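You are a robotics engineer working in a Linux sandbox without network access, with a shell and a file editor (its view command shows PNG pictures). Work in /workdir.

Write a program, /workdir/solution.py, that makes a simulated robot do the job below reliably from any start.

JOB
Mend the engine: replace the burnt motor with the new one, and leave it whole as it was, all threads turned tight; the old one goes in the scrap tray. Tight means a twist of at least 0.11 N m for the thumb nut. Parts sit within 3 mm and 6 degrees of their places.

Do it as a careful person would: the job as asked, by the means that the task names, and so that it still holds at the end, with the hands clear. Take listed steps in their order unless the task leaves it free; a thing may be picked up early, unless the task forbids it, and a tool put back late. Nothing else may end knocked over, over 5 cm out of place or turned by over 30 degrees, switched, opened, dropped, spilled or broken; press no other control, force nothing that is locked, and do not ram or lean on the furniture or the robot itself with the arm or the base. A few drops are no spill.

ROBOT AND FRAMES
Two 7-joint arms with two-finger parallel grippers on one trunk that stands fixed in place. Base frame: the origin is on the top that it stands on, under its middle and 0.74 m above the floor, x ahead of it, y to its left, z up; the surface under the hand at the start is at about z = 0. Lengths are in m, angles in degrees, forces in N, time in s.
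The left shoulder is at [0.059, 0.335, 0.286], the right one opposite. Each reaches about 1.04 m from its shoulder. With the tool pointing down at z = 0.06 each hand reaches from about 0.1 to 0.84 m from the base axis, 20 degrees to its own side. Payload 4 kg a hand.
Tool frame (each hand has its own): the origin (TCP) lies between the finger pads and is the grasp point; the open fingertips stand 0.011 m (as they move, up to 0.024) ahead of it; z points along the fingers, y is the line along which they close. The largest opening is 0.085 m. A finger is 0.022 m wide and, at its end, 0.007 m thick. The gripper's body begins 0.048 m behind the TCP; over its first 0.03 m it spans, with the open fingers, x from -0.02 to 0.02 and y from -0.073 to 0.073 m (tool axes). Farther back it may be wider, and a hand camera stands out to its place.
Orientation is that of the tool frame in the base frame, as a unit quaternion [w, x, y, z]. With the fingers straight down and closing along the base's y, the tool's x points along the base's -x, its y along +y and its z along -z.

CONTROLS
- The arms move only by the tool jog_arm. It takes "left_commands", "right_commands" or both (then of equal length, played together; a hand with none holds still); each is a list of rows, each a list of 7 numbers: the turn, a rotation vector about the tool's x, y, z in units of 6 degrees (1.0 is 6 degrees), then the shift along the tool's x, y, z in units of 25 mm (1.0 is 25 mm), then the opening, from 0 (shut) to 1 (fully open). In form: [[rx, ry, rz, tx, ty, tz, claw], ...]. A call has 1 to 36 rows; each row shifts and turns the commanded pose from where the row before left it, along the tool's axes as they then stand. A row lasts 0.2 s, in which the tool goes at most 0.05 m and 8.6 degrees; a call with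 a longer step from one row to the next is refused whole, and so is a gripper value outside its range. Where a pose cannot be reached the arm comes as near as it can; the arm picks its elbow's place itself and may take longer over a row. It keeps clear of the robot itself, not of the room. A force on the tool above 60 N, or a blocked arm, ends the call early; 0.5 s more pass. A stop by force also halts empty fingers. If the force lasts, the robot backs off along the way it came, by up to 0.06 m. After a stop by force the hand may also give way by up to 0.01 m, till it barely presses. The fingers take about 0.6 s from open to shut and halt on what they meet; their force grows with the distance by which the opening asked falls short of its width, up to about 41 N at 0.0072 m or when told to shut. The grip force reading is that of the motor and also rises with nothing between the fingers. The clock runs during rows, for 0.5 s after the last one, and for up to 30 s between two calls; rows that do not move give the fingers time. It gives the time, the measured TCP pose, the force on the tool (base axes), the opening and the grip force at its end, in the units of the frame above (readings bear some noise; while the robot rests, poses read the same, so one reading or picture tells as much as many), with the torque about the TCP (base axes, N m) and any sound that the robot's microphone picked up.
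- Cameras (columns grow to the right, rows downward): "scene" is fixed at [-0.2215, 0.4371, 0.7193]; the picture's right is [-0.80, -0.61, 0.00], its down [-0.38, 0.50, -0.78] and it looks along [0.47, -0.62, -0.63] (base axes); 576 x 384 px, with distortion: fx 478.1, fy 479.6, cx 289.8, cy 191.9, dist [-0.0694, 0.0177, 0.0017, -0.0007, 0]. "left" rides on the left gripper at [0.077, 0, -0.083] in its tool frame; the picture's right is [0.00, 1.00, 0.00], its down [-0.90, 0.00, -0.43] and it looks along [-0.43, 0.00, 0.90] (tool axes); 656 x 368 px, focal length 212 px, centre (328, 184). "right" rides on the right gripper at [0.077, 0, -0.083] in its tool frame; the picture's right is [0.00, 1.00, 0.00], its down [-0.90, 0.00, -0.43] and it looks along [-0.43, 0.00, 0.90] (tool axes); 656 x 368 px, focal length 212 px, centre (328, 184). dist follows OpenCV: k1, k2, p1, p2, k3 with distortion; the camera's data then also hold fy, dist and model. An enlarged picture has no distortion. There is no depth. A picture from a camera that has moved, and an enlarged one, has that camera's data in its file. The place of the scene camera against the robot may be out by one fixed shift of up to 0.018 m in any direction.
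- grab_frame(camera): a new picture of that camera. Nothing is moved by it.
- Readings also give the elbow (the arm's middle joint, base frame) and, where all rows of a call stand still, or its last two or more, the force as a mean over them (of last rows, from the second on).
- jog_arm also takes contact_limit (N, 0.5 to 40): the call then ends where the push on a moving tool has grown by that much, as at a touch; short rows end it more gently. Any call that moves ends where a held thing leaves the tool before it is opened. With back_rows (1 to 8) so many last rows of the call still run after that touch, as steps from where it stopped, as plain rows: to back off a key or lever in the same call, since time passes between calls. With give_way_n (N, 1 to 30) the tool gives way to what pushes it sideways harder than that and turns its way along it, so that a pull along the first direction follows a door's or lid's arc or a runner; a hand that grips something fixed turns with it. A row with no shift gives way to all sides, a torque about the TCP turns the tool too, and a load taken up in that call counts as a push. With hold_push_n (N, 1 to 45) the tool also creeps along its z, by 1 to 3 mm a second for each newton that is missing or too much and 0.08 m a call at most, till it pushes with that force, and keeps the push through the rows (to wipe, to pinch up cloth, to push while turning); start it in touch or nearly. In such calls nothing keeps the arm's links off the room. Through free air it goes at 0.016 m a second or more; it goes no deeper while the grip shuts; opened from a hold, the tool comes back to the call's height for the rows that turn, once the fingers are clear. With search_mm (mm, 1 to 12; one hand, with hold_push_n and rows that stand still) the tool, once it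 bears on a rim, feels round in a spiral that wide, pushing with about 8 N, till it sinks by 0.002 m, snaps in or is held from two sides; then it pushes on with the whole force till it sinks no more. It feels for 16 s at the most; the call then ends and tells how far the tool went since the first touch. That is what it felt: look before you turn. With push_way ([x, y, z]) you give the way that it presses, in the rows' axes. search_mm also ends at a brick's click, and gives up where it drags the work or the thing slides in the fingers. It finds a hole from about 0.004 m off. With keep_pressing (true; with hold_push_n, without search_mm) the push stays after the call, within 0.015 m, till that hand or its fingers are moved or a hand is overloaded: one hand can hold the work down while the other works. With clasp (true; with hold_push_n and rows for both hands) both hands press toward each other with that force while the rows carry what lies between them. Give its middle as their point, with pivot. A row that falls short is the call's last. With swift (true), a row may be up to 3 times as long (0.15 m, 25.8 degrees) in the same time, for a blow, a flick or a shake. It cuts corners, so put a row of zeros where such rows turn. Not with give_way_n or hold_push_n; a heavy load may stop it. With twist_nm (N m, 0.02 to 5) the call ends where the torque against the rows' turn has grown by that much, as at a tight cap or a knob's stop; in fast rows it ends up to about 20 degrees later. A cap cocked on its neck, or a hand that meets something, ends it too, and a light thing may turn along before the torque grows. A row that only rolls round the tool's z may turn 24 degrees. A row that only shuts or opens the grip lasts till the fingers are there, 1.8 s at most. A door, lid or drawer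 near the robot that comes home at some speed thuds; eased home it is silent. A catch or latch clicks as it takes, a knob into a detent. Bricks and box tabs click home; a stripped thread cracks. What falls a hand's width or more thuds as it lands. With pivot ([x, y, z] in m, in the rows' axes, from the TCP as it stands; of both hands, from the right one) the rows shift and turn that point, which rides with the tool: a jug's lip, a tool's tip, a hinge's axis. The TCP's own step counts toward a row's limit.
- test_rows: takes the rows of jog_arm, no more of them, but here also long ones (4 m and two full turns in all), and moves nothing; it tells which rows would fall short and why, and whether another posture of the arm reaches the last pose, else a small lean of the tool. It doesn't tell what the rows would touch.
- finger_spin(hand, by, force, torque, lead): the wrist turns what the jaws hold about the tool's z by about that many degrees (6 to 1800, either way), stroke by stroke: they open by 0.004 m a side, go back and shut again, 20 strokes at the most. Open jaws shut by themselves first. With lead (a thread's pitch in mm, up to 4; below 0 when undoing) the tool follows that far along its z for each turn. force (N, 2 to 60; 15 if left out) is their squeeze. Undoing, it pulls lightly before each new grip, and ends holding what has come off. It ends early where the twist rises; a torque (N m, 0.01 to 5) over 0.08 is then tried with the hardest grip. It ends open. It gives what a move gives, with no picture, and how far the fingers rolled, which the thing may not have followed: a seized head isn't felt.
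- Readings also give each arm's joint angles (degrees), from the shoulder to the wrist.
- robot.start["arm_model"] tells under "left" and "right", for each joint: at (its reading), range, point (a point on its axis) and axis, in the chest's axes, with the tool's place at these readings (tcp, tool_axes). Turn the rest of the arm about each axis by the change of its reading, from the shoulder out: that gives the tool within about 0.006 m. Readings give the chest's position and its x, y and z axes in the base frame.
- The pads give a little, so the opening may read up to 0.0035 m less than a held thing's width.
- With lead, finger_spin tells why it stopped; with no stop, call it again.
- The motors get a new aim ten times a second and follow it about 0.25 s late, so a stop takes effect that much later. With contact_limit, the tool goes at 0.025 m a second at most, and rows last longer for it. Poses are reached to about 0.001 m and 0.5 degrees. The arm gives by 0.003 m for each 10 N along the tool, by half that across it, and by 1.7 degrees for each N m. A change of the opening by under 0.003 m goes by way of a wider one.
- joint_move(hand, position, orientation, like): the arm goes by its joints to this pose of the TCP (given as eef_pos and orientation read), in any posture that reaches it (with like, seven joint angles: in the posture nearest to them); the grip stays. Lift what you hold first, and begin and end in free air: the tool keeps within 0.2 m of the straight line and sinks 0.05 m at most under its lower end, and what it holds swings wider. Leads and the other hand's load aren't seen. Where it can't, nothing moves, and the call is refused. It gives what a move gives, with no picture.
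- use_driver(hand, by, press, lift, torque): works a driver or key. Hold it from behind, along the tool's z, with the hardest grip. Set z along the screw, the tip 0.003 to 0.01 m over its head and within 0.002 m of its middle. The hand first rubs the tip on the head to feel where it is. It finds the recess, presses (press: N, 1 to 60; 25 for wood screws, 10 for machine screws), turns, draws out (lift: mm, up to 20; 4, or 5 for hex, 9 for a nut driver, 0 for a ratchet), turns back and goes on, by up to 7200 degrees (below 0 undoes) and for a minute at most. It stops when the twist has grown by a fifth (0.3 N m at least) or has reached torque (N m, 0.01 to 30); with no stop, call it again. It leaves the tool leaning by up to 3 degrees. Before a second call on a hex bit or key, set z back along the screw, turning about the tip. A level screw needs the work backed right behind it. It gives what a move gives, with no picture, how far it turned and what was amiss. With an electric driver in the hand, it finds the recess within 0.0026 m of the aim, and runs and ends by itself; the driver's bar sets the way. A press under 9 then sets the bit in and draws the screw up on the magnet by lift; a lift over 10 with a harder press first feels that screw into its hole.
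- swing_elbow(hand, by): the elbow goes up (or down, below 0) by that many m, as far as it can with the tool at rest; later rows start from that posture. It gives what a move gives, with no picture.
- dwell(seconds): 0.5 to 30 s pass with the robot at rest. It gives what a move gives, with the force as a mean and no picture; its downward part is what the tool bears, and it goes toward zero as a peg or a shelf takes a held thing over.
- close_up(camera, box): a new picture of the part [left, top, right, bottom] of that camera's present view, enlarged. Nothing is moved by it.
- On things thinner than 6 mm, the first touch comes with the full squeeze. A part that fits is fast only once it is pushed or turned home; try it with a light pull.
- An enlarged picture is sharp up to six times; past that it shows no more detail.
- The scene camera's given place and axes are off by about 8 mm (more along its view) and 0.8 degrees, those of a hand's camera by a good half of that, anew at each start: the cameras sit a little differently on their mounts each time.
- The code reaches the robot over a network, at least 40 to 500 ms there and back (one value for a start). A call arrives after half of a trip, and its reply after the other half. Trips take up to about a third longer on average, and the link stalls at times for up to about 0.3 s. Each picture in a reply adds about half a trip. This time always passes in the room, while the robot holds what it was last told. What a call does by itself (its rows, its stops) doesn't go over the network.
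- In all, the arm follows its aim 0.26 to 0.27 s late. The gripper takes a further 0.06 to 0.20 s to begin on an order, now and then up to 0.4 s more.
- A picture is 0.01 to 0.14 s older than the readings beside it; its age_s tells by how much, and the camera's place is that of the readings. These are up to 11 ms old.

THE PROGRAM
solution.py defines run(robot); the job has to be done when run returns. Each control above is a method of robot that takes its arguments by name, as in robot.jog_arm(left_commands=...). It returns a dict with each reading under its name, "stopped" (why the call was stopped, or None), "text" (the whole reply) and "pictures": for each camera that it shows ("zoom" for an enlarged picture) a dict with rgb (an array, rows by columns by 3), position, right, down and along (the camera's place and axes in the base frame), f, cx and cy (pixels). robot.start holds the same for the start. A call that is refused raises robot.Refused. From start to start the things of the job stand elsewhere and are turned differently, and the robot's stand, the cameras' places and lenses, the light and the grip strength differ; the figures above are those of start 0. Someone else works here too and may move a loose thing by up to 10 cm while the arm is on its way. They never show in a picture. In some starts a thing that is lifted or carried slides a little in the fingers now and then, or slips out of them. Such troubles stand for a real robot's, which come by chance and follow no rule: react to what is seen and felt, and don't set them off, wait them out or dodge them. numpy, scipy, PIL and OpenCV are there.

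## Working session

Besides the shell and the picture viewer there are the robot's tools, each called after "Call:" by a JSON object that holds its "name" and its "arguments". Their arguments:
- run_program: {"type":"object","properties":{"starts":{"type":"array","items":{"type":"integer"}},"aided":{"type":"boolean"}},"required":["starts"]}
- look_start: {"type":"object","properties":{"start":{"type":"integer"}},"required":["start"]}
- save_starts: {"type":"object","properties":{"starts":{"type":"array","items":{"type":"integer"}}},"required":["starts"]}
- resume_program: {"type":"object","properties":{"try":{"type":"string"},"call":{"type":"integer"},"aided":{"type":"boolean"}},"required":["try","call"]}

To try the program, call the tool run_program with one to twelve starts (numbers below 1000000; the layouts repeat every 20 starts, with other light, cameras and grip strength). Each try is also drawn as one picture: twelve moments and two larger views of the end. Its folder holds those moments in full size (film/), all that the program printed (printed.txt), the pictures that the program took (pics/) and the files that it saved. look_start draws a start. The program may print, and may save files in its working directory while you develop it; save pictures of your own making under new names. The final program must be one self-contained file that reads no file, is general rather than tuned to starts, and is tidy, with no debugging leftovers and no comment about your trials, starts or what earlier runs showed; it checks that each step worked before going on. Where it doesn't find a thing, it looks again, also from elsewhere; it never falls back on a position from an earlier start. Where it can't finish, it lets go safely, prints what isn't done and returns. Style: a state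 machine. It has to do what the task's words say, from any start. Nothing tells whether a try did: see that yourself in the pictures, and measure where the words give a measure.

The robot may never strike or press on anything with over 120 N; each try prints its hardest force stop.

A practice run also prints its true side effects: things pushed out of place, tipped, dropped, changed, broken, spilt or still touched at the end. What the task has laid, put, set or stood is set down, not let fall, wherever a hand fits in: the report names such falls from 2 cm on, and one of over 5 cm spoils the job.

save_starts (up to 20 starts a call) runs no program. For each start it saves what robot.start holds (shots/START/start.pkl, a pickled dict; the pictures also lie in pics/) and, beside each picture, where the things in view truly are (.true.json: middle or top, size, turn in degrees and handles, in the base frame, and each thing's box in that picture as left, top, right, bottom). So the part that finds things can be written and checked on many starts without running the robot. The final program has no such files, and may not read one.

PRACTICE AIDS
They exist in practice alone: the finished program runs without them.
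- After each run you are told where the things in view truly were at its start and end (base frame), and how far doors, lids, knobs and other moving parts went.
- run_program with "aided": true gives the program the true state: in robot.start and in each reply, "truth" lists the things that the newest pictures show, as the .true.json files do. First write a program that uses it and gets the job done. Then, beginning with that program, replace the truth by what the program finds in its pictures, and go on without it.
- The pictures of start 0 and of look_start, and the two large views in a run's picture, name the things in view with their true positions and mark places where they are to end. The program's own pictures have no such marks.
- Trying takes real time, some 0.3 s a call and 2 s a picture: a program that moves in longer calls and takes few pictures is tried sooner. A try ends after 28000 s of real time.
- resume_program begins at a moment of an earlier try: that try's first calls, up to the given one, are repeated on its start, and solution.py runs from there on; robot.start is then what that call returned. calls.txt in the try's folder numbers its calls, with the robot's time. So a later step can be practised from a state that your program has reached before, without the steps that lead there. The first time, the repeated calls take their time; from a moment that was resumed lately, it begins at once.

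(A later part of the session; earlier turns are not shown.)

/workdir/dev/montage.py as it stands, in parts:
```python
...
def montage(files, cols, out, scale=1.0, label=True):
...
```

View /workdir/dev/m1.png

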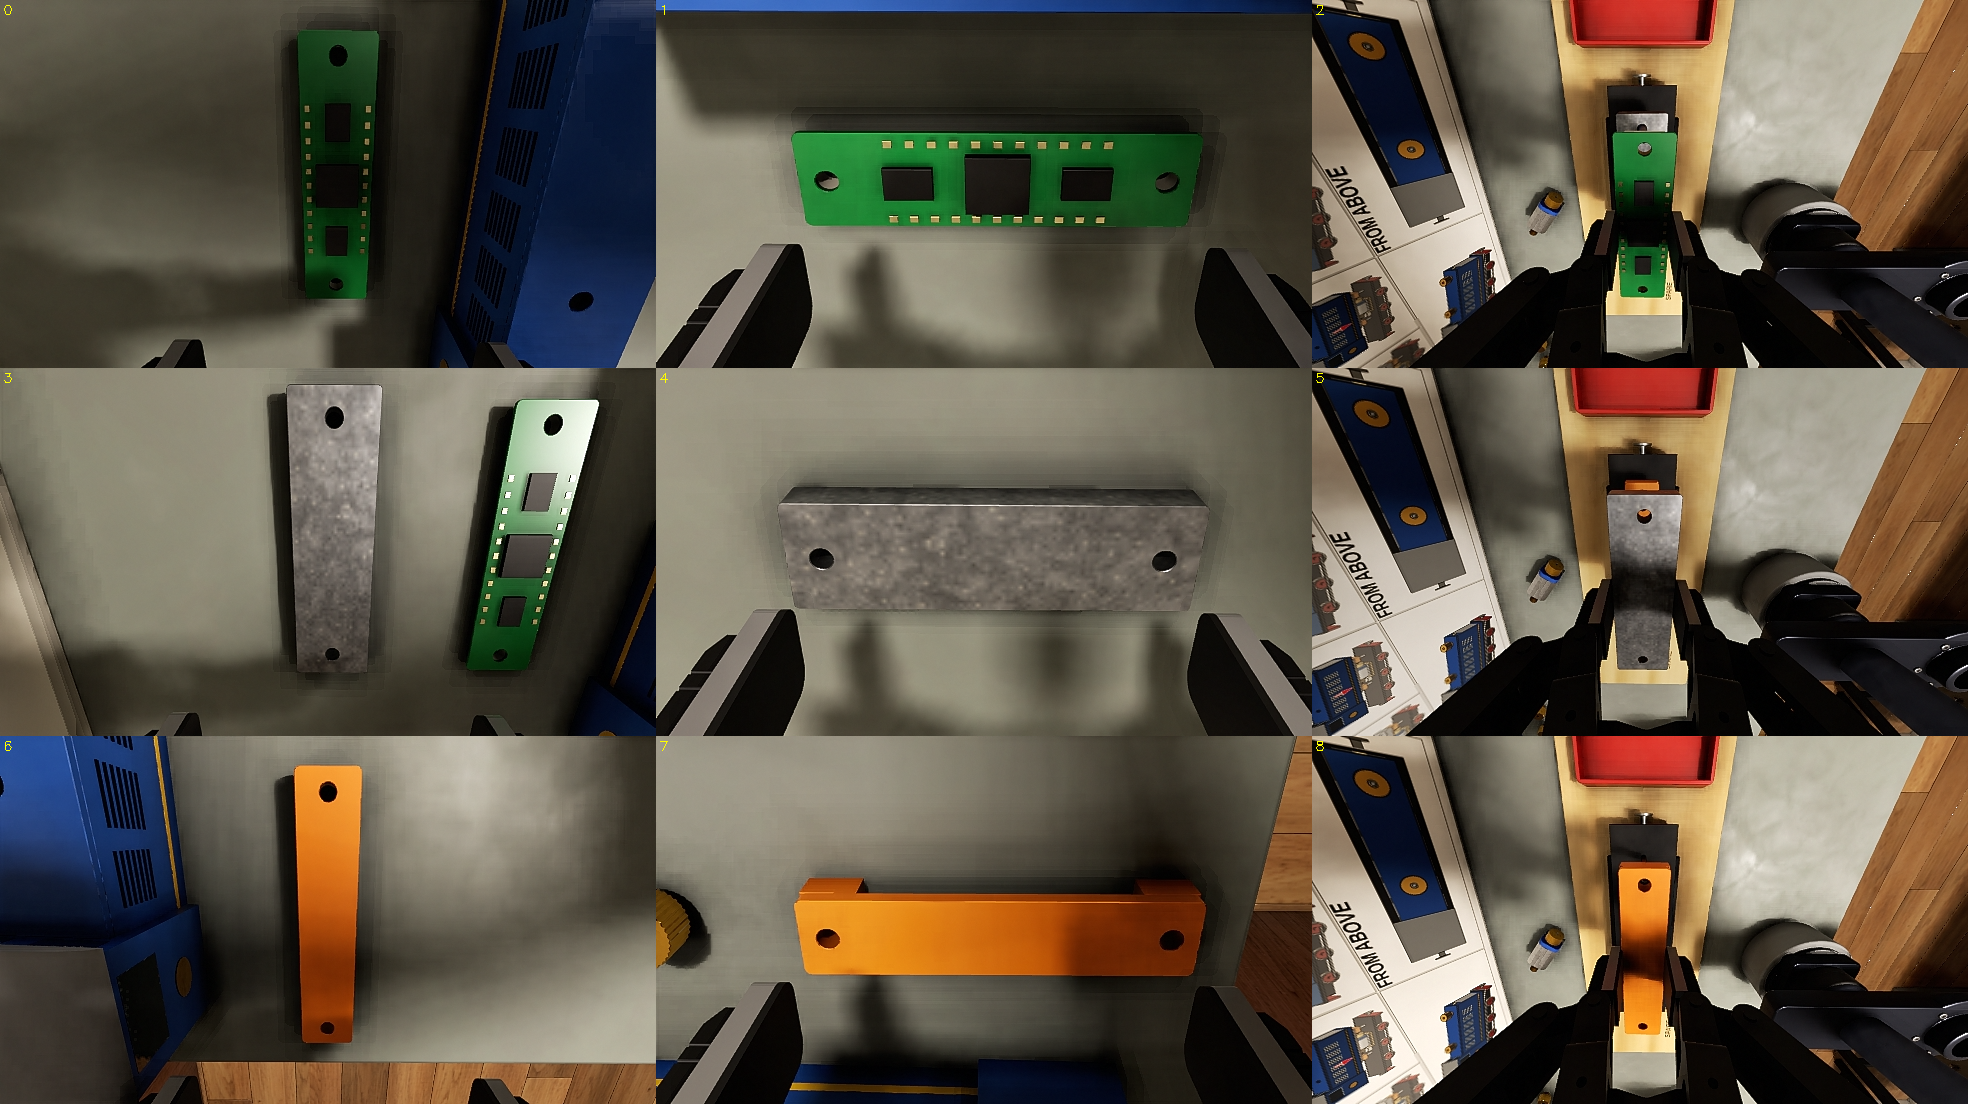

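View /workdir/dev/m2.png

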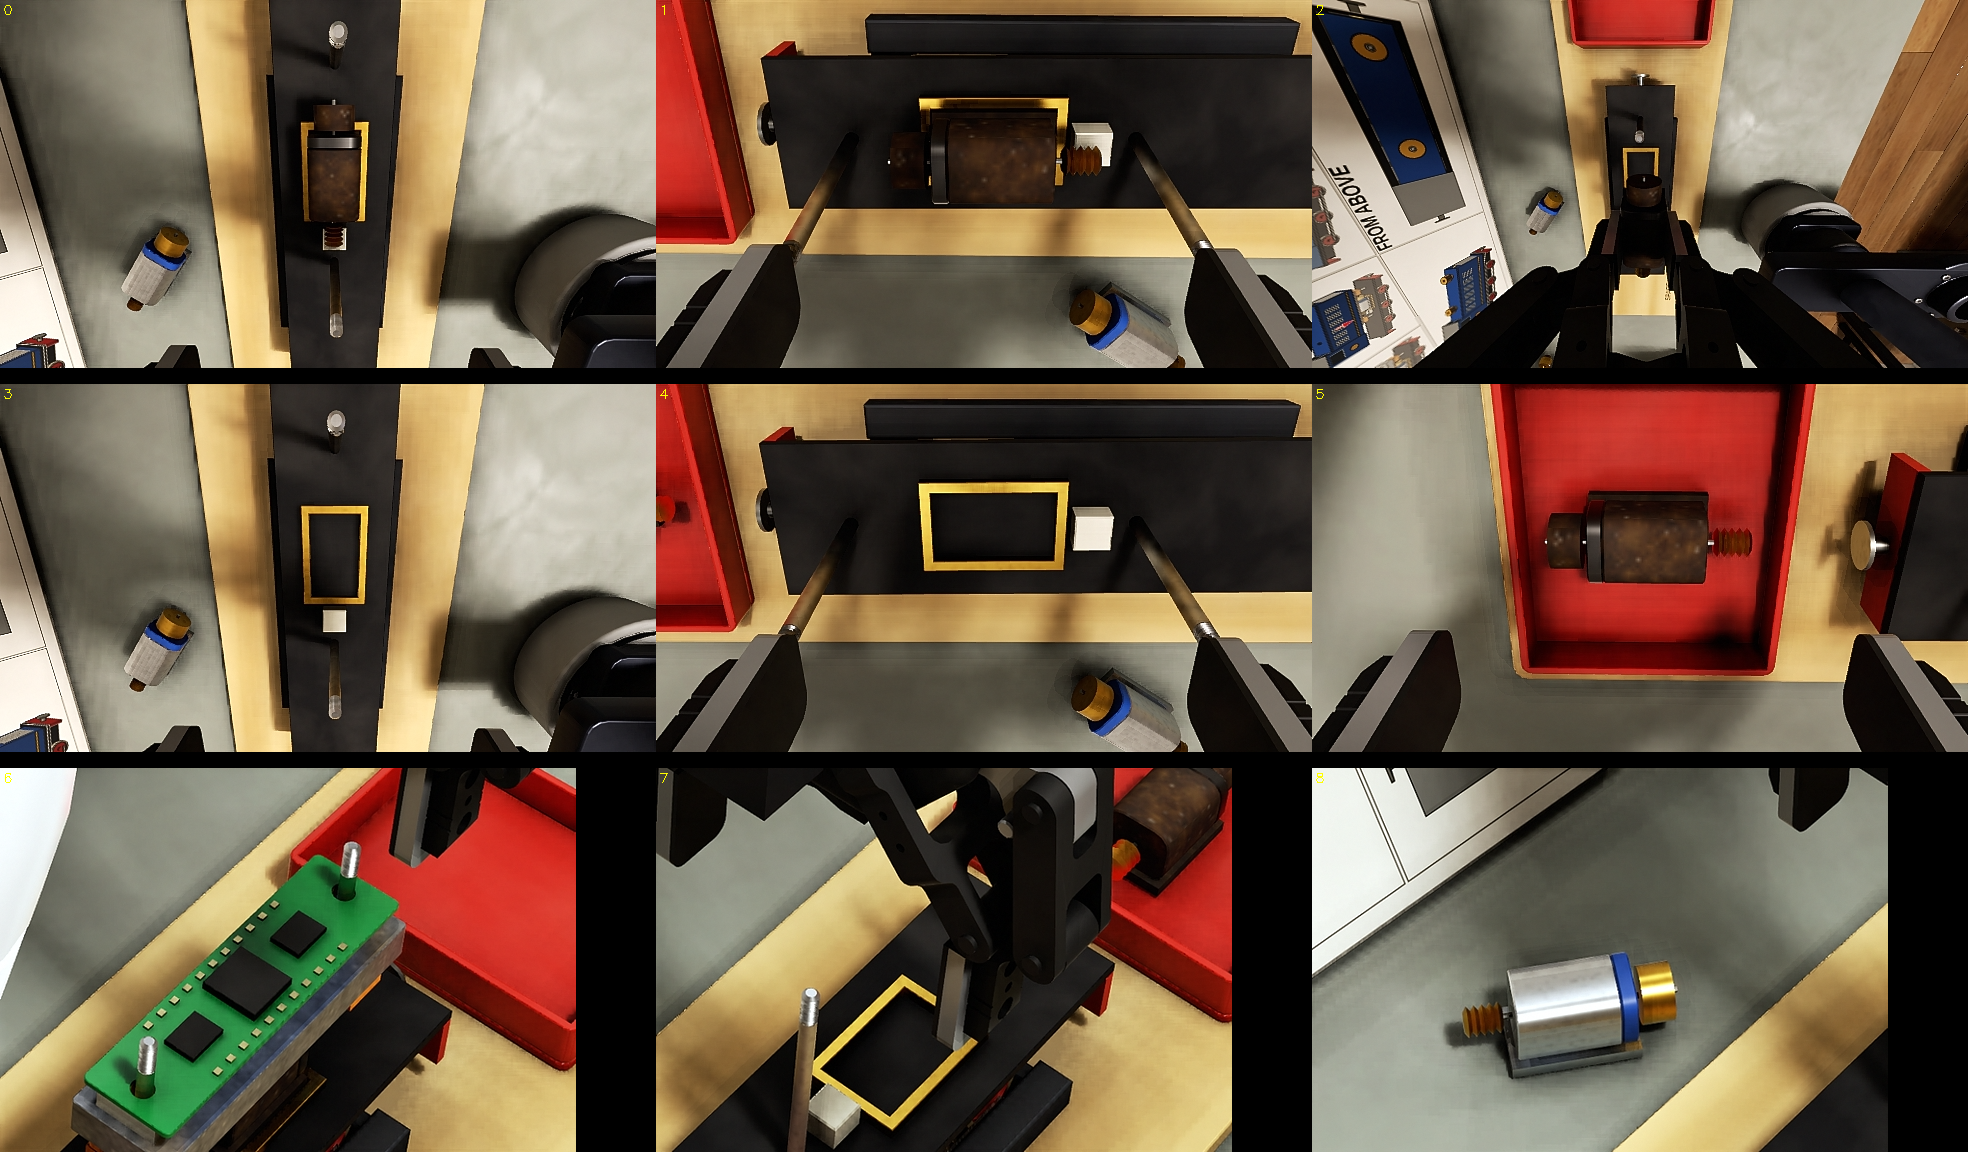

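```bash
cd /workdir; ls; ls dev runs; cat dev/lib1.py
```

```text
dev
pics
runs
shots
solution.py
start0
dev:
a4.py
e1.py
e2.py
e3.py
e4.py
e5.py
e6.py
lib0.py
lib1.py
m1.png
m2.png
montage.py
ortho.py

runs:
002_start19
003_start19
004_start19
005_start19
005_start6
006_start5
007_start12
007_start19
007_start2
007_start6
008_start12
import numpy as np, cv2, pickle
from scipy.spatial.transform import Rotation
np.set_printoptions(precision=4, suppress=True, linewidth=200)
LOG=open('log.txt','a')
def log(*a): print(*a,file=LOG,flush=True)
UP=np.array([0,0,1.])
def turn(v): return Rotation.from_rotvec(np.radians(np.asarray(v,float))).as_matrix()
def turn_of(R): return np.degrees(Rotation.from_matrix(R).as_rotvec())
def attitude(yaw,lean=(0,0)): return turn([lean[0],lean[1],0])@turn([0,0,yaw])@np.diag([1.,-1,-1])
def wrap(a): return (a+180)%360-180
def split(R):
    z=R[:,2]; ax=np.cross(-UP,z); s=np.linalg.norm(ax)
    lean=ax/s*np.degrees(np.arctan2(s,-z[2])) if s>1e-9 else np.zeros(3)
    x=turn(-lean)@R[:,0]
    return np.degrees(np.arctan2(x[1],x[0])),lean[:2]
def tip(w):
    y=0.037-(0.0854-w)/2
    return 0.011+np.sqrt(0.0575**2-y*y)-0.044
class Hand:
    def __init__(s,robot,side):
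        s.robot=robot; s.side=side; s.sign=1 if side=='left' else -1
        s.base=np.array([0.06,0.33*s.sign]); s.read(robot.start); s.width=min(s.opening,0.085); s.sync()
    def read(s,d):
        s.last=d; k=s.side+'_'
        s.p=np.array(d[k+'eef_pos']); w,x,y,z=d[k+'orientation']; s.R=Rotation.from_quat([x,y,z,w]).as_matrix()
        s.opening=d[k+'opening']; s.f=np.array(d[k+'ft_force']); s.t=np.array(d[k+'ft_torque']); s.q=d[k+'joint angles']; s.gf=d[k+'grip_force']
        return d
    def bearing(s,p): return np.degrees(np.arctan2(p[1]-s.base[1],p[0]-s.base[0]))
    def sync(s):
        yaw,lean=split(s.R); g=s.bearing(s.p)-s.sign*s.q[6]
        s.aim=np.r_[s.p,g+wrap(yaw-g),lean]
    def here(s):
        yaw,lean=split(s.R); return np.r_[s.p,s.aim[3]+wrap(yaw-s.aim[3]),lean]
    def rows(s,a,b,width,step=0.035,rate=8.0):
        d=b-a
        only_roll=np.linalg.norm(d[[0,1,2,4,5]]*[1,1,1,1e-3,1e-3])<1e-9
        n=max(1,int(np.ceil(max(np.linalg.norm(d[:3])/step,(abs(d[3])+np.hypot(d[4],d[5]))/(14 if only_roll else rate))-1e-6)))
        out=[]; R=attitude(a[3],a[4:])
        for i in range(1,n+1):
            c=a+d*i/n; Rn=attitude(c[3],c[4:])
            out.append([*map(float,np.round(turn_of(R.T@Rn)/6,9)),*map(float,R.T@d[:3]/n/0.025),float(np.clip(width/0.085,0,1))]); R=Rn
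        return out
    def play(s,rows,**kw):
        for i in range(0,len(rows),36):
            d=s.read(s.robot.jog_arm(**{s.side+'_commands':rows[i:i+36]},**kw))
            if d['stopped']: return d['stopped']
    def pose(s,p=None,yaw=None,lean=None,z=None):
        a=s.aim.copy()
        if p is not None: a[:len(p)]=p
        if z is not None: a[2]=z
        if yaw is not None: a[3]=yaw
        if lean is not None: a[4:]=lean
        return a
    def go(s,*poses,width=None,step=0.035,rate=8.0,tag='',**kw):
        if width is not None: s.width=width
        rows=[]; a=s.here()
        for b in poses: b=np.array(b,float); rows+=s.rows(a,b,s.width,step,rate); a=b
        stop=s.play(rows,**kw); s.aim=a.copy(); e=s.here()-a
        log(f"{s.side[0]} {s.last['time_s']} {tag} to {a} err {np.round(e[:3]*1000,1)} {np.round(e[3:],1)} f {s.f} tq {s.t} o {s.opening} gf {s.gf} q {s.q} {(stop or '')[:110]}")
        if stop or np.linalg.norm(e[:3])>0.006 or abs(e[3:]).max()>3: s.sync()
        return stop
    def settle(s,goal,tol=0.0006,tries=4):
        goal=np.array(goal,float)
        for i in range(tries):
            e=goal-s.here()
            if np.linalg.norm(e[:2])<tol and abs(e[2])<2*tol and abs(e[3:]).max()<0.35: break
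            s.go(goal,tag='settle')
        s.aim=s.aim
    def grip(s,w,n=1):
        s.width=w; s.play([[0,0,0,0,0,0,float(np.clip(w/0.085,0,1))]]*n)
        log(f"{s.side[0]} {s.last['time_s']} grip {w} -> {s.opening} gf {s.gf} p {s.p} f {s.f} tq {s.t}")
    def feel(s,n=5):
        s.grip(s.width,n); return s.f
    def shot(s,name=None,box=None,cam=None):
        cam=cam or s.side
        d=s.robot.grab_frame(camera=cam) if box is None else s.robot.close_up(camera=cam,box=[int(v) for v in box])
        pic=d['pictures'][cam if box is None else 'zoom']; s.truth=d.get('truth',[])
        if name:
            pickle.dump(dict(pic=pic,p=s.p,R=s.R,opening=s.opening,truth=d.get('truth')),open(name+'.pkl','wb'))
        return pic
    def show(s):
        for t in s.truth:
            if not any(k in t['name'] for k in ('plug','lead','leaflet','tray','service')): log('    ',*t.values())
def project(pic,P):
    d=np.array(P,float)-pic['position']; z=d@pic['along']
    return np.stack([pic['cx']+pic['f']*(d@pic['right'])/z,pic['cy']+pic['f']*(d@pic['down'])/z],-1)
def boxat(pic,P,k):
    u,v=project(pic,P); h,w=pic['rgb'].shape[:2]; bw,bh=w/k,h/k
    l=np.clip(u-bw/2,0,w-bw); t=np.clip(v-bh/2,0,h-bh)
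    return [l,t,l+bw,t+bh]
def truth(d,name): return [t for t in (d.get('truth',[]) if isinstance(d,dict) else d) if t['name']==name]
def P(x,y,z,yaw=-90,lx=0,ly=0): return np.array([x,y,z,yaw,lx,ly],float)
```

```bash
cd /workdir; cat dev/e5.py; cat dev/e6.py; cat dev/ortho.py; cat dev/montage.py
```

```text
def stroke(L,deg,shut,wide,lead):
    n=int(np.ceil(abs(deg)/15)); c=lambda w:w/0.085
    z=lambda w:[[0,0,0,0,0,0,c(w)]]
    return z(shut)+[[0,0,deg/n/6,0,0,lead*deg/360/n/25,c(shut)]]*n
def unscrew(robot,L,x,y):
    b=L.bearing([x,y])
    L.go(P(x,y,0.17,b-190),width=0.034); L.go(P(x,y,0.132,b-190),step=0.015); L.settle(P(x,y,0.132,b-190))
    for i in range(9):
        c=0.017/0.085; o=0.031/0.085
        if i:
            L.play([[0,0,0,0,0,0,o]]+[[0,0,365/18/6,0,0,0,o]]*18+[[0,0,0,0,0,0,c]])
        else: L.grip(0.017)
        log('  back',L.last['time_s'],L.here(),L.f,L.t,L.q)
        L.play([[0,0,-365/18/6,0,0,-0.8/18/25,c]]*18); L.width=0.017
        log('  turned',L.last['time_s'],L.here(),L.f,L.t,L.q)
        if i>=5:
            L.sync(); a=L.aim.copy()
            if not L.go(L.pose(z=a[2]+0.008),step=0.0012,contact_limit=3.0,tag='pull'): break
            L.go(a)
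    L.grip(0.0); L.go(L.pose(z=0.17)); L.go(P(x,y,0.17)); pic=L.shot('nuthand%.3f'%y); L.show()
def put(L,p,limit=3):
    L.go(P(0.29,0.2,0.2),P(p[0],p[1],0.2),P(p[0],p[1],p[2]+0.008)); L.go(L.pose(z=p[2]-0.006),contact_limit=limit,step=0.002,tag='touch'); L.feel()
    L.grip(min(0.085,L.opening+0.016)); L.go(L.pose(z=L.aim[2]+0.07),step=0.02)
def run(robot):
    L=Hand(robot,'left'); R=Hand(robot,'right'); log(L.aim,R.aim)
    y0=truth(robot.start,'scrap tray inside')[0]['top'][1]+0.18
    R.go(R.pose(z=0.38),P(0.38,-0.5,0.38,90))
    L.go(L.pose(z=0.38),P(0.25,0.05,0.36,-180)); L.shot('cal0')
    L.go(P(0.23,y0-0.03,0.18,-180)); L.shot('cal1')
    L.go(P(0.18,y0+0.02,0.17,-90)); L.shot('cal2')
    L.go(P(0.18,y0+0.02,0.28,-90)); L.shot('cal3')
    L.go(P(0.14,y0-0.03,0.18,0)); L.shot('cal4')
    L.go(P(0.18,y0-0.08,0.18,70)); L.shot('cal5')
    for k,y in enumerate((y0-0.079,y0+0.017)):
        L.shot(); n=min(truth(L.truth,'thumb nut'),key=lambda t:abs(t['centre'][1]-y))['centre']
        unscrew(robot,L,n[0],n[1])
        put(L,[0.36,y0+0.32+0.06*k,0.027]); L.shot('nutdown%d'%k); L.show(); L.go(L.pose(z=0.2),P(0.29,0.2,0.2),P(0.18,y0,0.2),width=0.085)
    L.shot('body0'); L.show()
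    L.go(P(0.18,y0,0.13)); L.settle(P(0.18,y0,0.13))
    if L.go(P(0.18,y0,0.103),contact_limit=5): return
    L.settle(P(0.18,y0,0.103)); L.feel(); L.grip(0); L.feel(); L.shot('body1')
    if L.go(L.pose(z=0.115),step=0.002,contact_limit=10): return
    L.feel()
    if L.go(L.pose(z=0.19),step=0.005,contact_limit=6): return
    L.feel(); L.shot('body2'); L.show()
    put(L,[0.44,y0+0.42,0.103-0.043],5); L.shot('body3'); L.show(); L.go(L.pose(z=0.2),P(0.29,0.2,0.2),P(0.18,y0-0.03,0.2),width=0.085)
    L.shot('open0'); L.show()
    print('done')
def views(L,name,c,k=3.0):
    "top and oblique pictures of the thing at c"
    L.go(P(c[0],c[1]+0.045,c[2]+0.075),width=0.085); pic=L.shot(); L.shot(name+'_top',boxat(pic,c,1.7)); L.show()
    L.go(P(c[0]+0.0,c[1],c[2]+0.05,-180)); pic=L.shot(); L.shot(name+'_obl',boxat(pic,c,2.5))
    L.go(P(c[0],c[1]+0.045,c[2]+0.075))
def scene(L,name,c):
    pic=L.robot.start['pictures'].get('scene') or L.shot(cam='scene'); L.shot(name,boxat(pic,c,6),cam='scene')
def take(L,name,x,y,tipz,w,extra=0.02):
    z=tipz+tip(w)
    L.go(P(x,y,z+0.04),width=w+extra); L.settle(P(x,y,z+0.04),0.001,2)
    if L.go(P(x,y,z),contact_limit=5): raise SystemExit
    L.settle(P(x,y,z),0.001,2); L.feel(3); L.grip(0); L.feel(3); L.shot(name+'_grip')
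    if L.go(L.pose(z=z+0.01),step=0.002,contact_limit=8): raise SystemExit
    if L.go(P(x,y,z+0.125-tipz),step=0.005,contact_limit=6): raise SystemExit
    L.feel(); L.shot(name+'_held'); L.show(); scene(L,name+'_scene',[x,y,0.11])
    return z
def put(L,p,limit=3):
    L.go(P(0.18,L.aim[1],0.2),P(0.27,0.2,0.2),P(0.3,p[1],0.2),P(p[0],p[1],0.2),P(p[0],p[1],p[2]+0.008)); L.go(L.pose(z=p[2]-0.008),contact_limit=limit,step=0.002,tag='touch'); L.feel()
    L.grip(min(0.085,L.opening+0.016)); L.go(L.pose(z=L.aim[2]+0.05),step=0.02)
def back(L,y0): L.go(L.pose(z=0.2),P(0.3,L.aim[1],0.2),P(0.27,0.2,0.2),P(0.18,y0-0.03,0.2),width=0.085)
def run(robot):
    L=Hand(robot,'left'); L.shot()
    y0=-0.05; y=y0-0.031
    scene(L,'all_scene',[0.18,y,0.08])
    for name,foot,w,park in (('board',0.086,0.03,(0.52,0.36)),('ballast',0.074,0.034,(0.6,0.36)),('clamp',0.058,0.024,(0.36,0.43))):
        L.shot(); L.show()
        if name=='clamp':
            t=truth(L.truth,'motor clamp')[0]; foot=t['foot_top_z'][0]; w=t['size'][1]; tipz=0.066
        else: tipz=foot+0.002
        views(L,name+'_in',[0.18,y,0.1])
        z=take(L,name,0.18,y,tipz,w)
        put(L,[*park,z-foot]); views(L,name+'_out',[*park,0.01]); back(L,y0)
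    views(L,'motor_in',[0.18,y,0.075]); scene(L,'motor_scene',[0.18,y,0.06])
    z=take(L,'motor',0.18,y+0.001,0.051,0.024)
    views_=L.go(P(0.18,y0-0.18,0.16)); L.go(P(0.18,y0-0.18,z-0.043+0.013+0.008)); L.go(L.pose(z=z-0.043+0.005),contact_limit=3,step=0.002); L.grip(0.04); L.go(L.pose(z=0.16))
    views(L,'burnt_out',[0.18,y0-0.18,0.05]); L.go(L.pose(z=0.16)); views(L,'seat',[0.18,y,0.075]); scene(L,'seat_scene',[0.18,y,0.06]); scene(L,'new_scene',[0.297,-0.012,0.013])
    print('done')
import sys,json,pickle,numpy as np,cv2
def loadpic(f):
    d=json.load(open(f.replace('.png','.json')))
    d={k:(np.array(v) if isinstance(v,list) else v) for k,v in d.items()}
    d['rgb']=cv2.imread(f)[:,:,::-1].copy(); return d
def proj(pic,P):
    d=np.array(P,float)-pic['position']; z=d@pic['along']
    x=(d@pic['right'])/z; y=(d@pic['down'])/z
    if 'dist' in pic:
        k1,k2,p1,p2,k3=pic['dist']; r2=x*x+y*y; s=1+k1*r2+k2*r2*r2+k3*r2**3
        x,y=x*s+2*p1*x*y+p2*(r2+2*x*x), y*s+p1*(r2+2*y*y)+2*p2*x*y
    uv=np.stack([pic['cx']+pic['f']*x,pic['cy']+pic.get('fy',pic['f'])*y],-1)
    uv[z<=0]=-1e4
    return uv
def ortho(pic,z,x0,x1,y0,y1,res,grid=0.1):
    X,Y=np.meshgrid(np.arange(x1,x0,-res),np.arange(y1,y0,-res),indexing='ij')
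    uv=proj(pic,np.stack([X,Y,np.full_like(X,z)],-1)).astype(np.float32)
    im=cv2.remap(pic['rgb'][:,:,::-1],uv[...,0]-.5,uv[...,1]-.5,cv2.INTER_LINEAR)
    if grid:
        for x in np.arange(np.ceil(x0/grid)*grid,x1,grid):
            r=int(round((x1-x)/res)); im[r:r+1,::3]=(0,255,255); cv2.putText(im,f'{x:.2f}',(0,r),0,.35,(255,255,0))
        for y in np.arange(np.ceil(y0/grid)*grid,y1,grid):
            c=int(round((y1-y)/res)); im[::3,c:c+1]=(0,255,255); cv2.putText(im,f'{y:.2f}',(c,10),0,.35,(255,255,0))
    return im
import sys, cv2, numpy as np
def montage(files, cols, out, scale=1.0, label=True):
    ims=[cv2.imread(f) if isinstance(f,str) else f for f in files]
    h=max(i.shape[0] for i in ims); w=max(i.shape[1] for i in ims)
    rows=(len(ims)+cols-1)//cols
    M=np.zeros((rows*h,cols*w,3),np.uint8)
    for k,i in enumerate(ims):
        M[(k//cols)*h:(k//cols)*h+i.shape[0],(k%cols)*w:(k%cols)*w+i.shape[1]]=i
        if label:
            t=files[k][-28:] if isinstance(files[k],str) else str(k)
            cv2.putText(M,t,((k%cols)*w+3,(k//cols)*h+14),0,0.45,(0,255,255),1)
    if scale!=1: M=cv2.resize(M,None,fx=scale,fy=scale,interpolation=cv2.INTER_AREA if scale<1 else cv2.INTER_CUBIC)
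    cv2.imwrite(out,M)
if __name__=='__main__':
    montage(sys.argv[4:],int(sys.argv[2]),sys.argv[1],float(sys.argv[3]))
```

```bash
cd /workdir; ls runs/008_start12 runs/008_start12/pics | head -120; cat > dev/v.py <<'E'
import sys,pickle,cv2,numpy as np
sys.path.insert(0,'/workdir/dev')
from montage import montage
def im(f):
    d=pickle.load(open(f,'rb')); i=np.ascontiguousarray(d['pic']['rgb'][:,:,::-1]); cv2.putText(i,f[-36:],(3,14),0,0.45,(0,255,255),1); return i
if __name__=='__main__':
    montage([im(f) for f in sys.argv[4:]],int(sys.argv[2]),sys.argv[1],float(sys.argv[3]),label=False)
E
cd runs/008_start12; python3 ../../dev/v.py /workdir/dev/m1.png 3 1 board_in_top.pkl board_held.pkl board_out_top.pkl ballast_in_top.pkl ballast_held.pkl ballast_out_top.pkl clamp_in_top.pkl clamp_held.pkl clamp_out_top.pkl motor_in_top.pkl motor_held.pkl seat_top.pkl
```

```text
runs/008_start12:
all_scene.pkl
ballast_grip.pkl
ballast_held.pkl
ballast_in_obl.pkl
ballast_in_top.pkl
ballast_out_obl.pkl
ballast_out_top.pkl
ballast_scene.pkl
board_grip.pkl
board_held.pkl
board_in_obl.pkl
board_in_top.pkl
board_out_obl.pkl
board_out_top.pkl
board_scene.pkl
burnt_out_obl.pkl
burnt_out_top.pkl
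calls.txt
clamp_grip.pkl
clamp_held.pkl
clamp_in_obl.pkl
clamp_in_top.pkl
clamp_out_obl.pkl
clamp_out_top.pkl
clamp_scene.pkl
film
film.png
log.txt
motor_grip.pkl
motor_held.pkl
motor_in_obl.pkl
motor_in_top.pkl
motor_scene.pkl
new_scene.pkl
pics
printed.txt
seat_obl.pkl
seat_scene.pkl
seat_top.pkl
solution.py

runs/008_start12/pics:
140_left.json
140_left.png
141_left.json
141_left.png
142_scene.json
142_scene.png
143_zoom.json
143_zoom.png
144_left.json
144_left.png
146_left.json
146_left.png
147_zoom.json
147_zoom.png
149_left.json
149_left.png
150_zoom.json
150_zoom.png
161_left.json
161_left.png
165_left.json
165_left.png
166_scene.json
166_scene.png
167_zoom.json
167_zoom.png
174_left.json
174_left.png
175_zoom.json
175_zoom.png
177_left.json
177_left.png
178_zoom.json
178_zoom.png
182_left.json
182_left.png
184_left.json
184_left.png
185_zoom.json
185_zoom.png
187_left.json
187_left.png
188_zoom.json
188_zoom.png
196_left.json
196_left.png
200_left.json
200_left.png
201_scene.json
201_scene.png
202_zoom.json
202_zoom.png
209_left.json
209_left.png
210_zoom.json
210_zoom.png
212_left.json
212_left.png
213_zoom.json
213_zoom.png
217_left.json
217_left.png
219_left.json
219_left.png
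220_zoom.json
220_zoom.png
222_left.json
222_left.png
223_zoom.json
223_zoom.png
232_left.json
232_left.png
236_left.json
236_left.png
237_scene.json
237_scene.png
238_zoom.json
```

View /workdir/dev/m1.png

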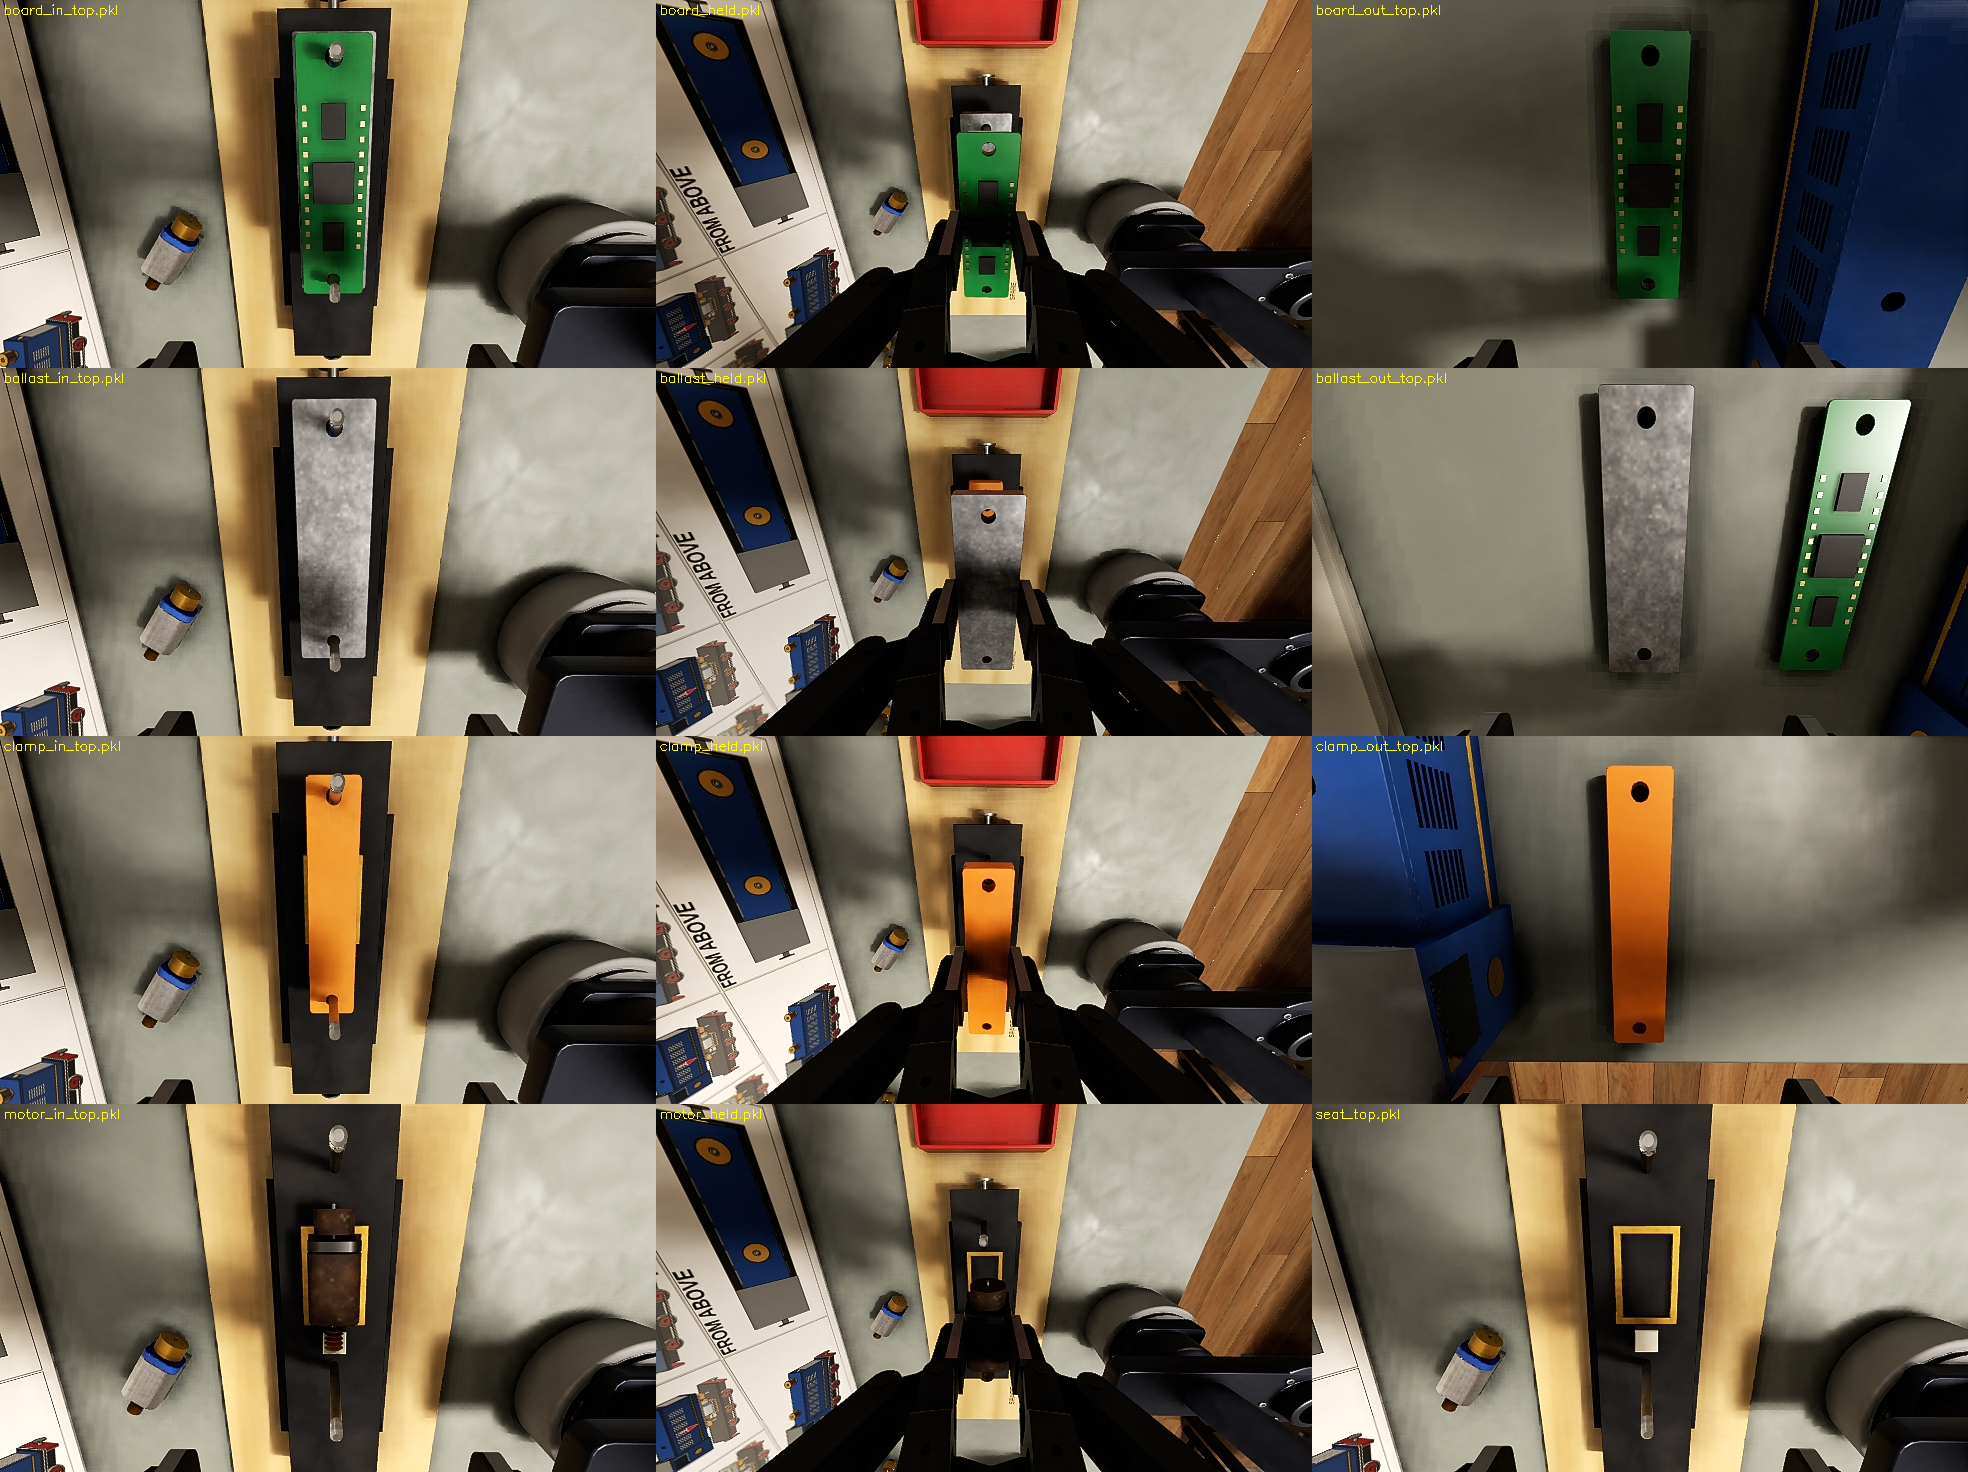

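```bash
cd /workdir/runs/008_start12; python3 ../../dev/v.py /workdir/dev/m1.png 3 1 motor_in_obl.pkl burnt_out_top.pkl burnt_out_obl.pkl seat_obl.pkl new_scene.pkl motor_grip.pkl ../007_start12/cal0.pkl ../007_start12/cal1.pkl ../007_start12/cal2.pkl ../007_start12/nuthand-0.129.pkl ../007_start12/nutdown1.pkl ../007_start12/body2.pkl; ls ../007_start12; cat ../../shots/12/pics/*left.json
```

```text
body0.pkl
body1.pkl
body2.pkl
body3.pkl
cal0.pkl
cal1.pkl
cal2.pkl
cal3.pkl
cal4.pkl
cal5.pkl
calls.txt
film
film.png
log.txt
nutdown0.pkl
nutdown1.pkl
nuthand-0.033.pkl
nuthand-0.129.pkl
open0.pkl
pics
printed.txt
solution.py
{"position": [0.4658, -0.0332, 0.3912], "right": [-0.001, 1.0, 0.0009], "down": [0.903, 0.0005, 0.4297], "along": [0.4297, 0.0012, -0.903], "f": 211.5, "cx": 328.0, "cy": 184.0, "age_s": 0.088}
```

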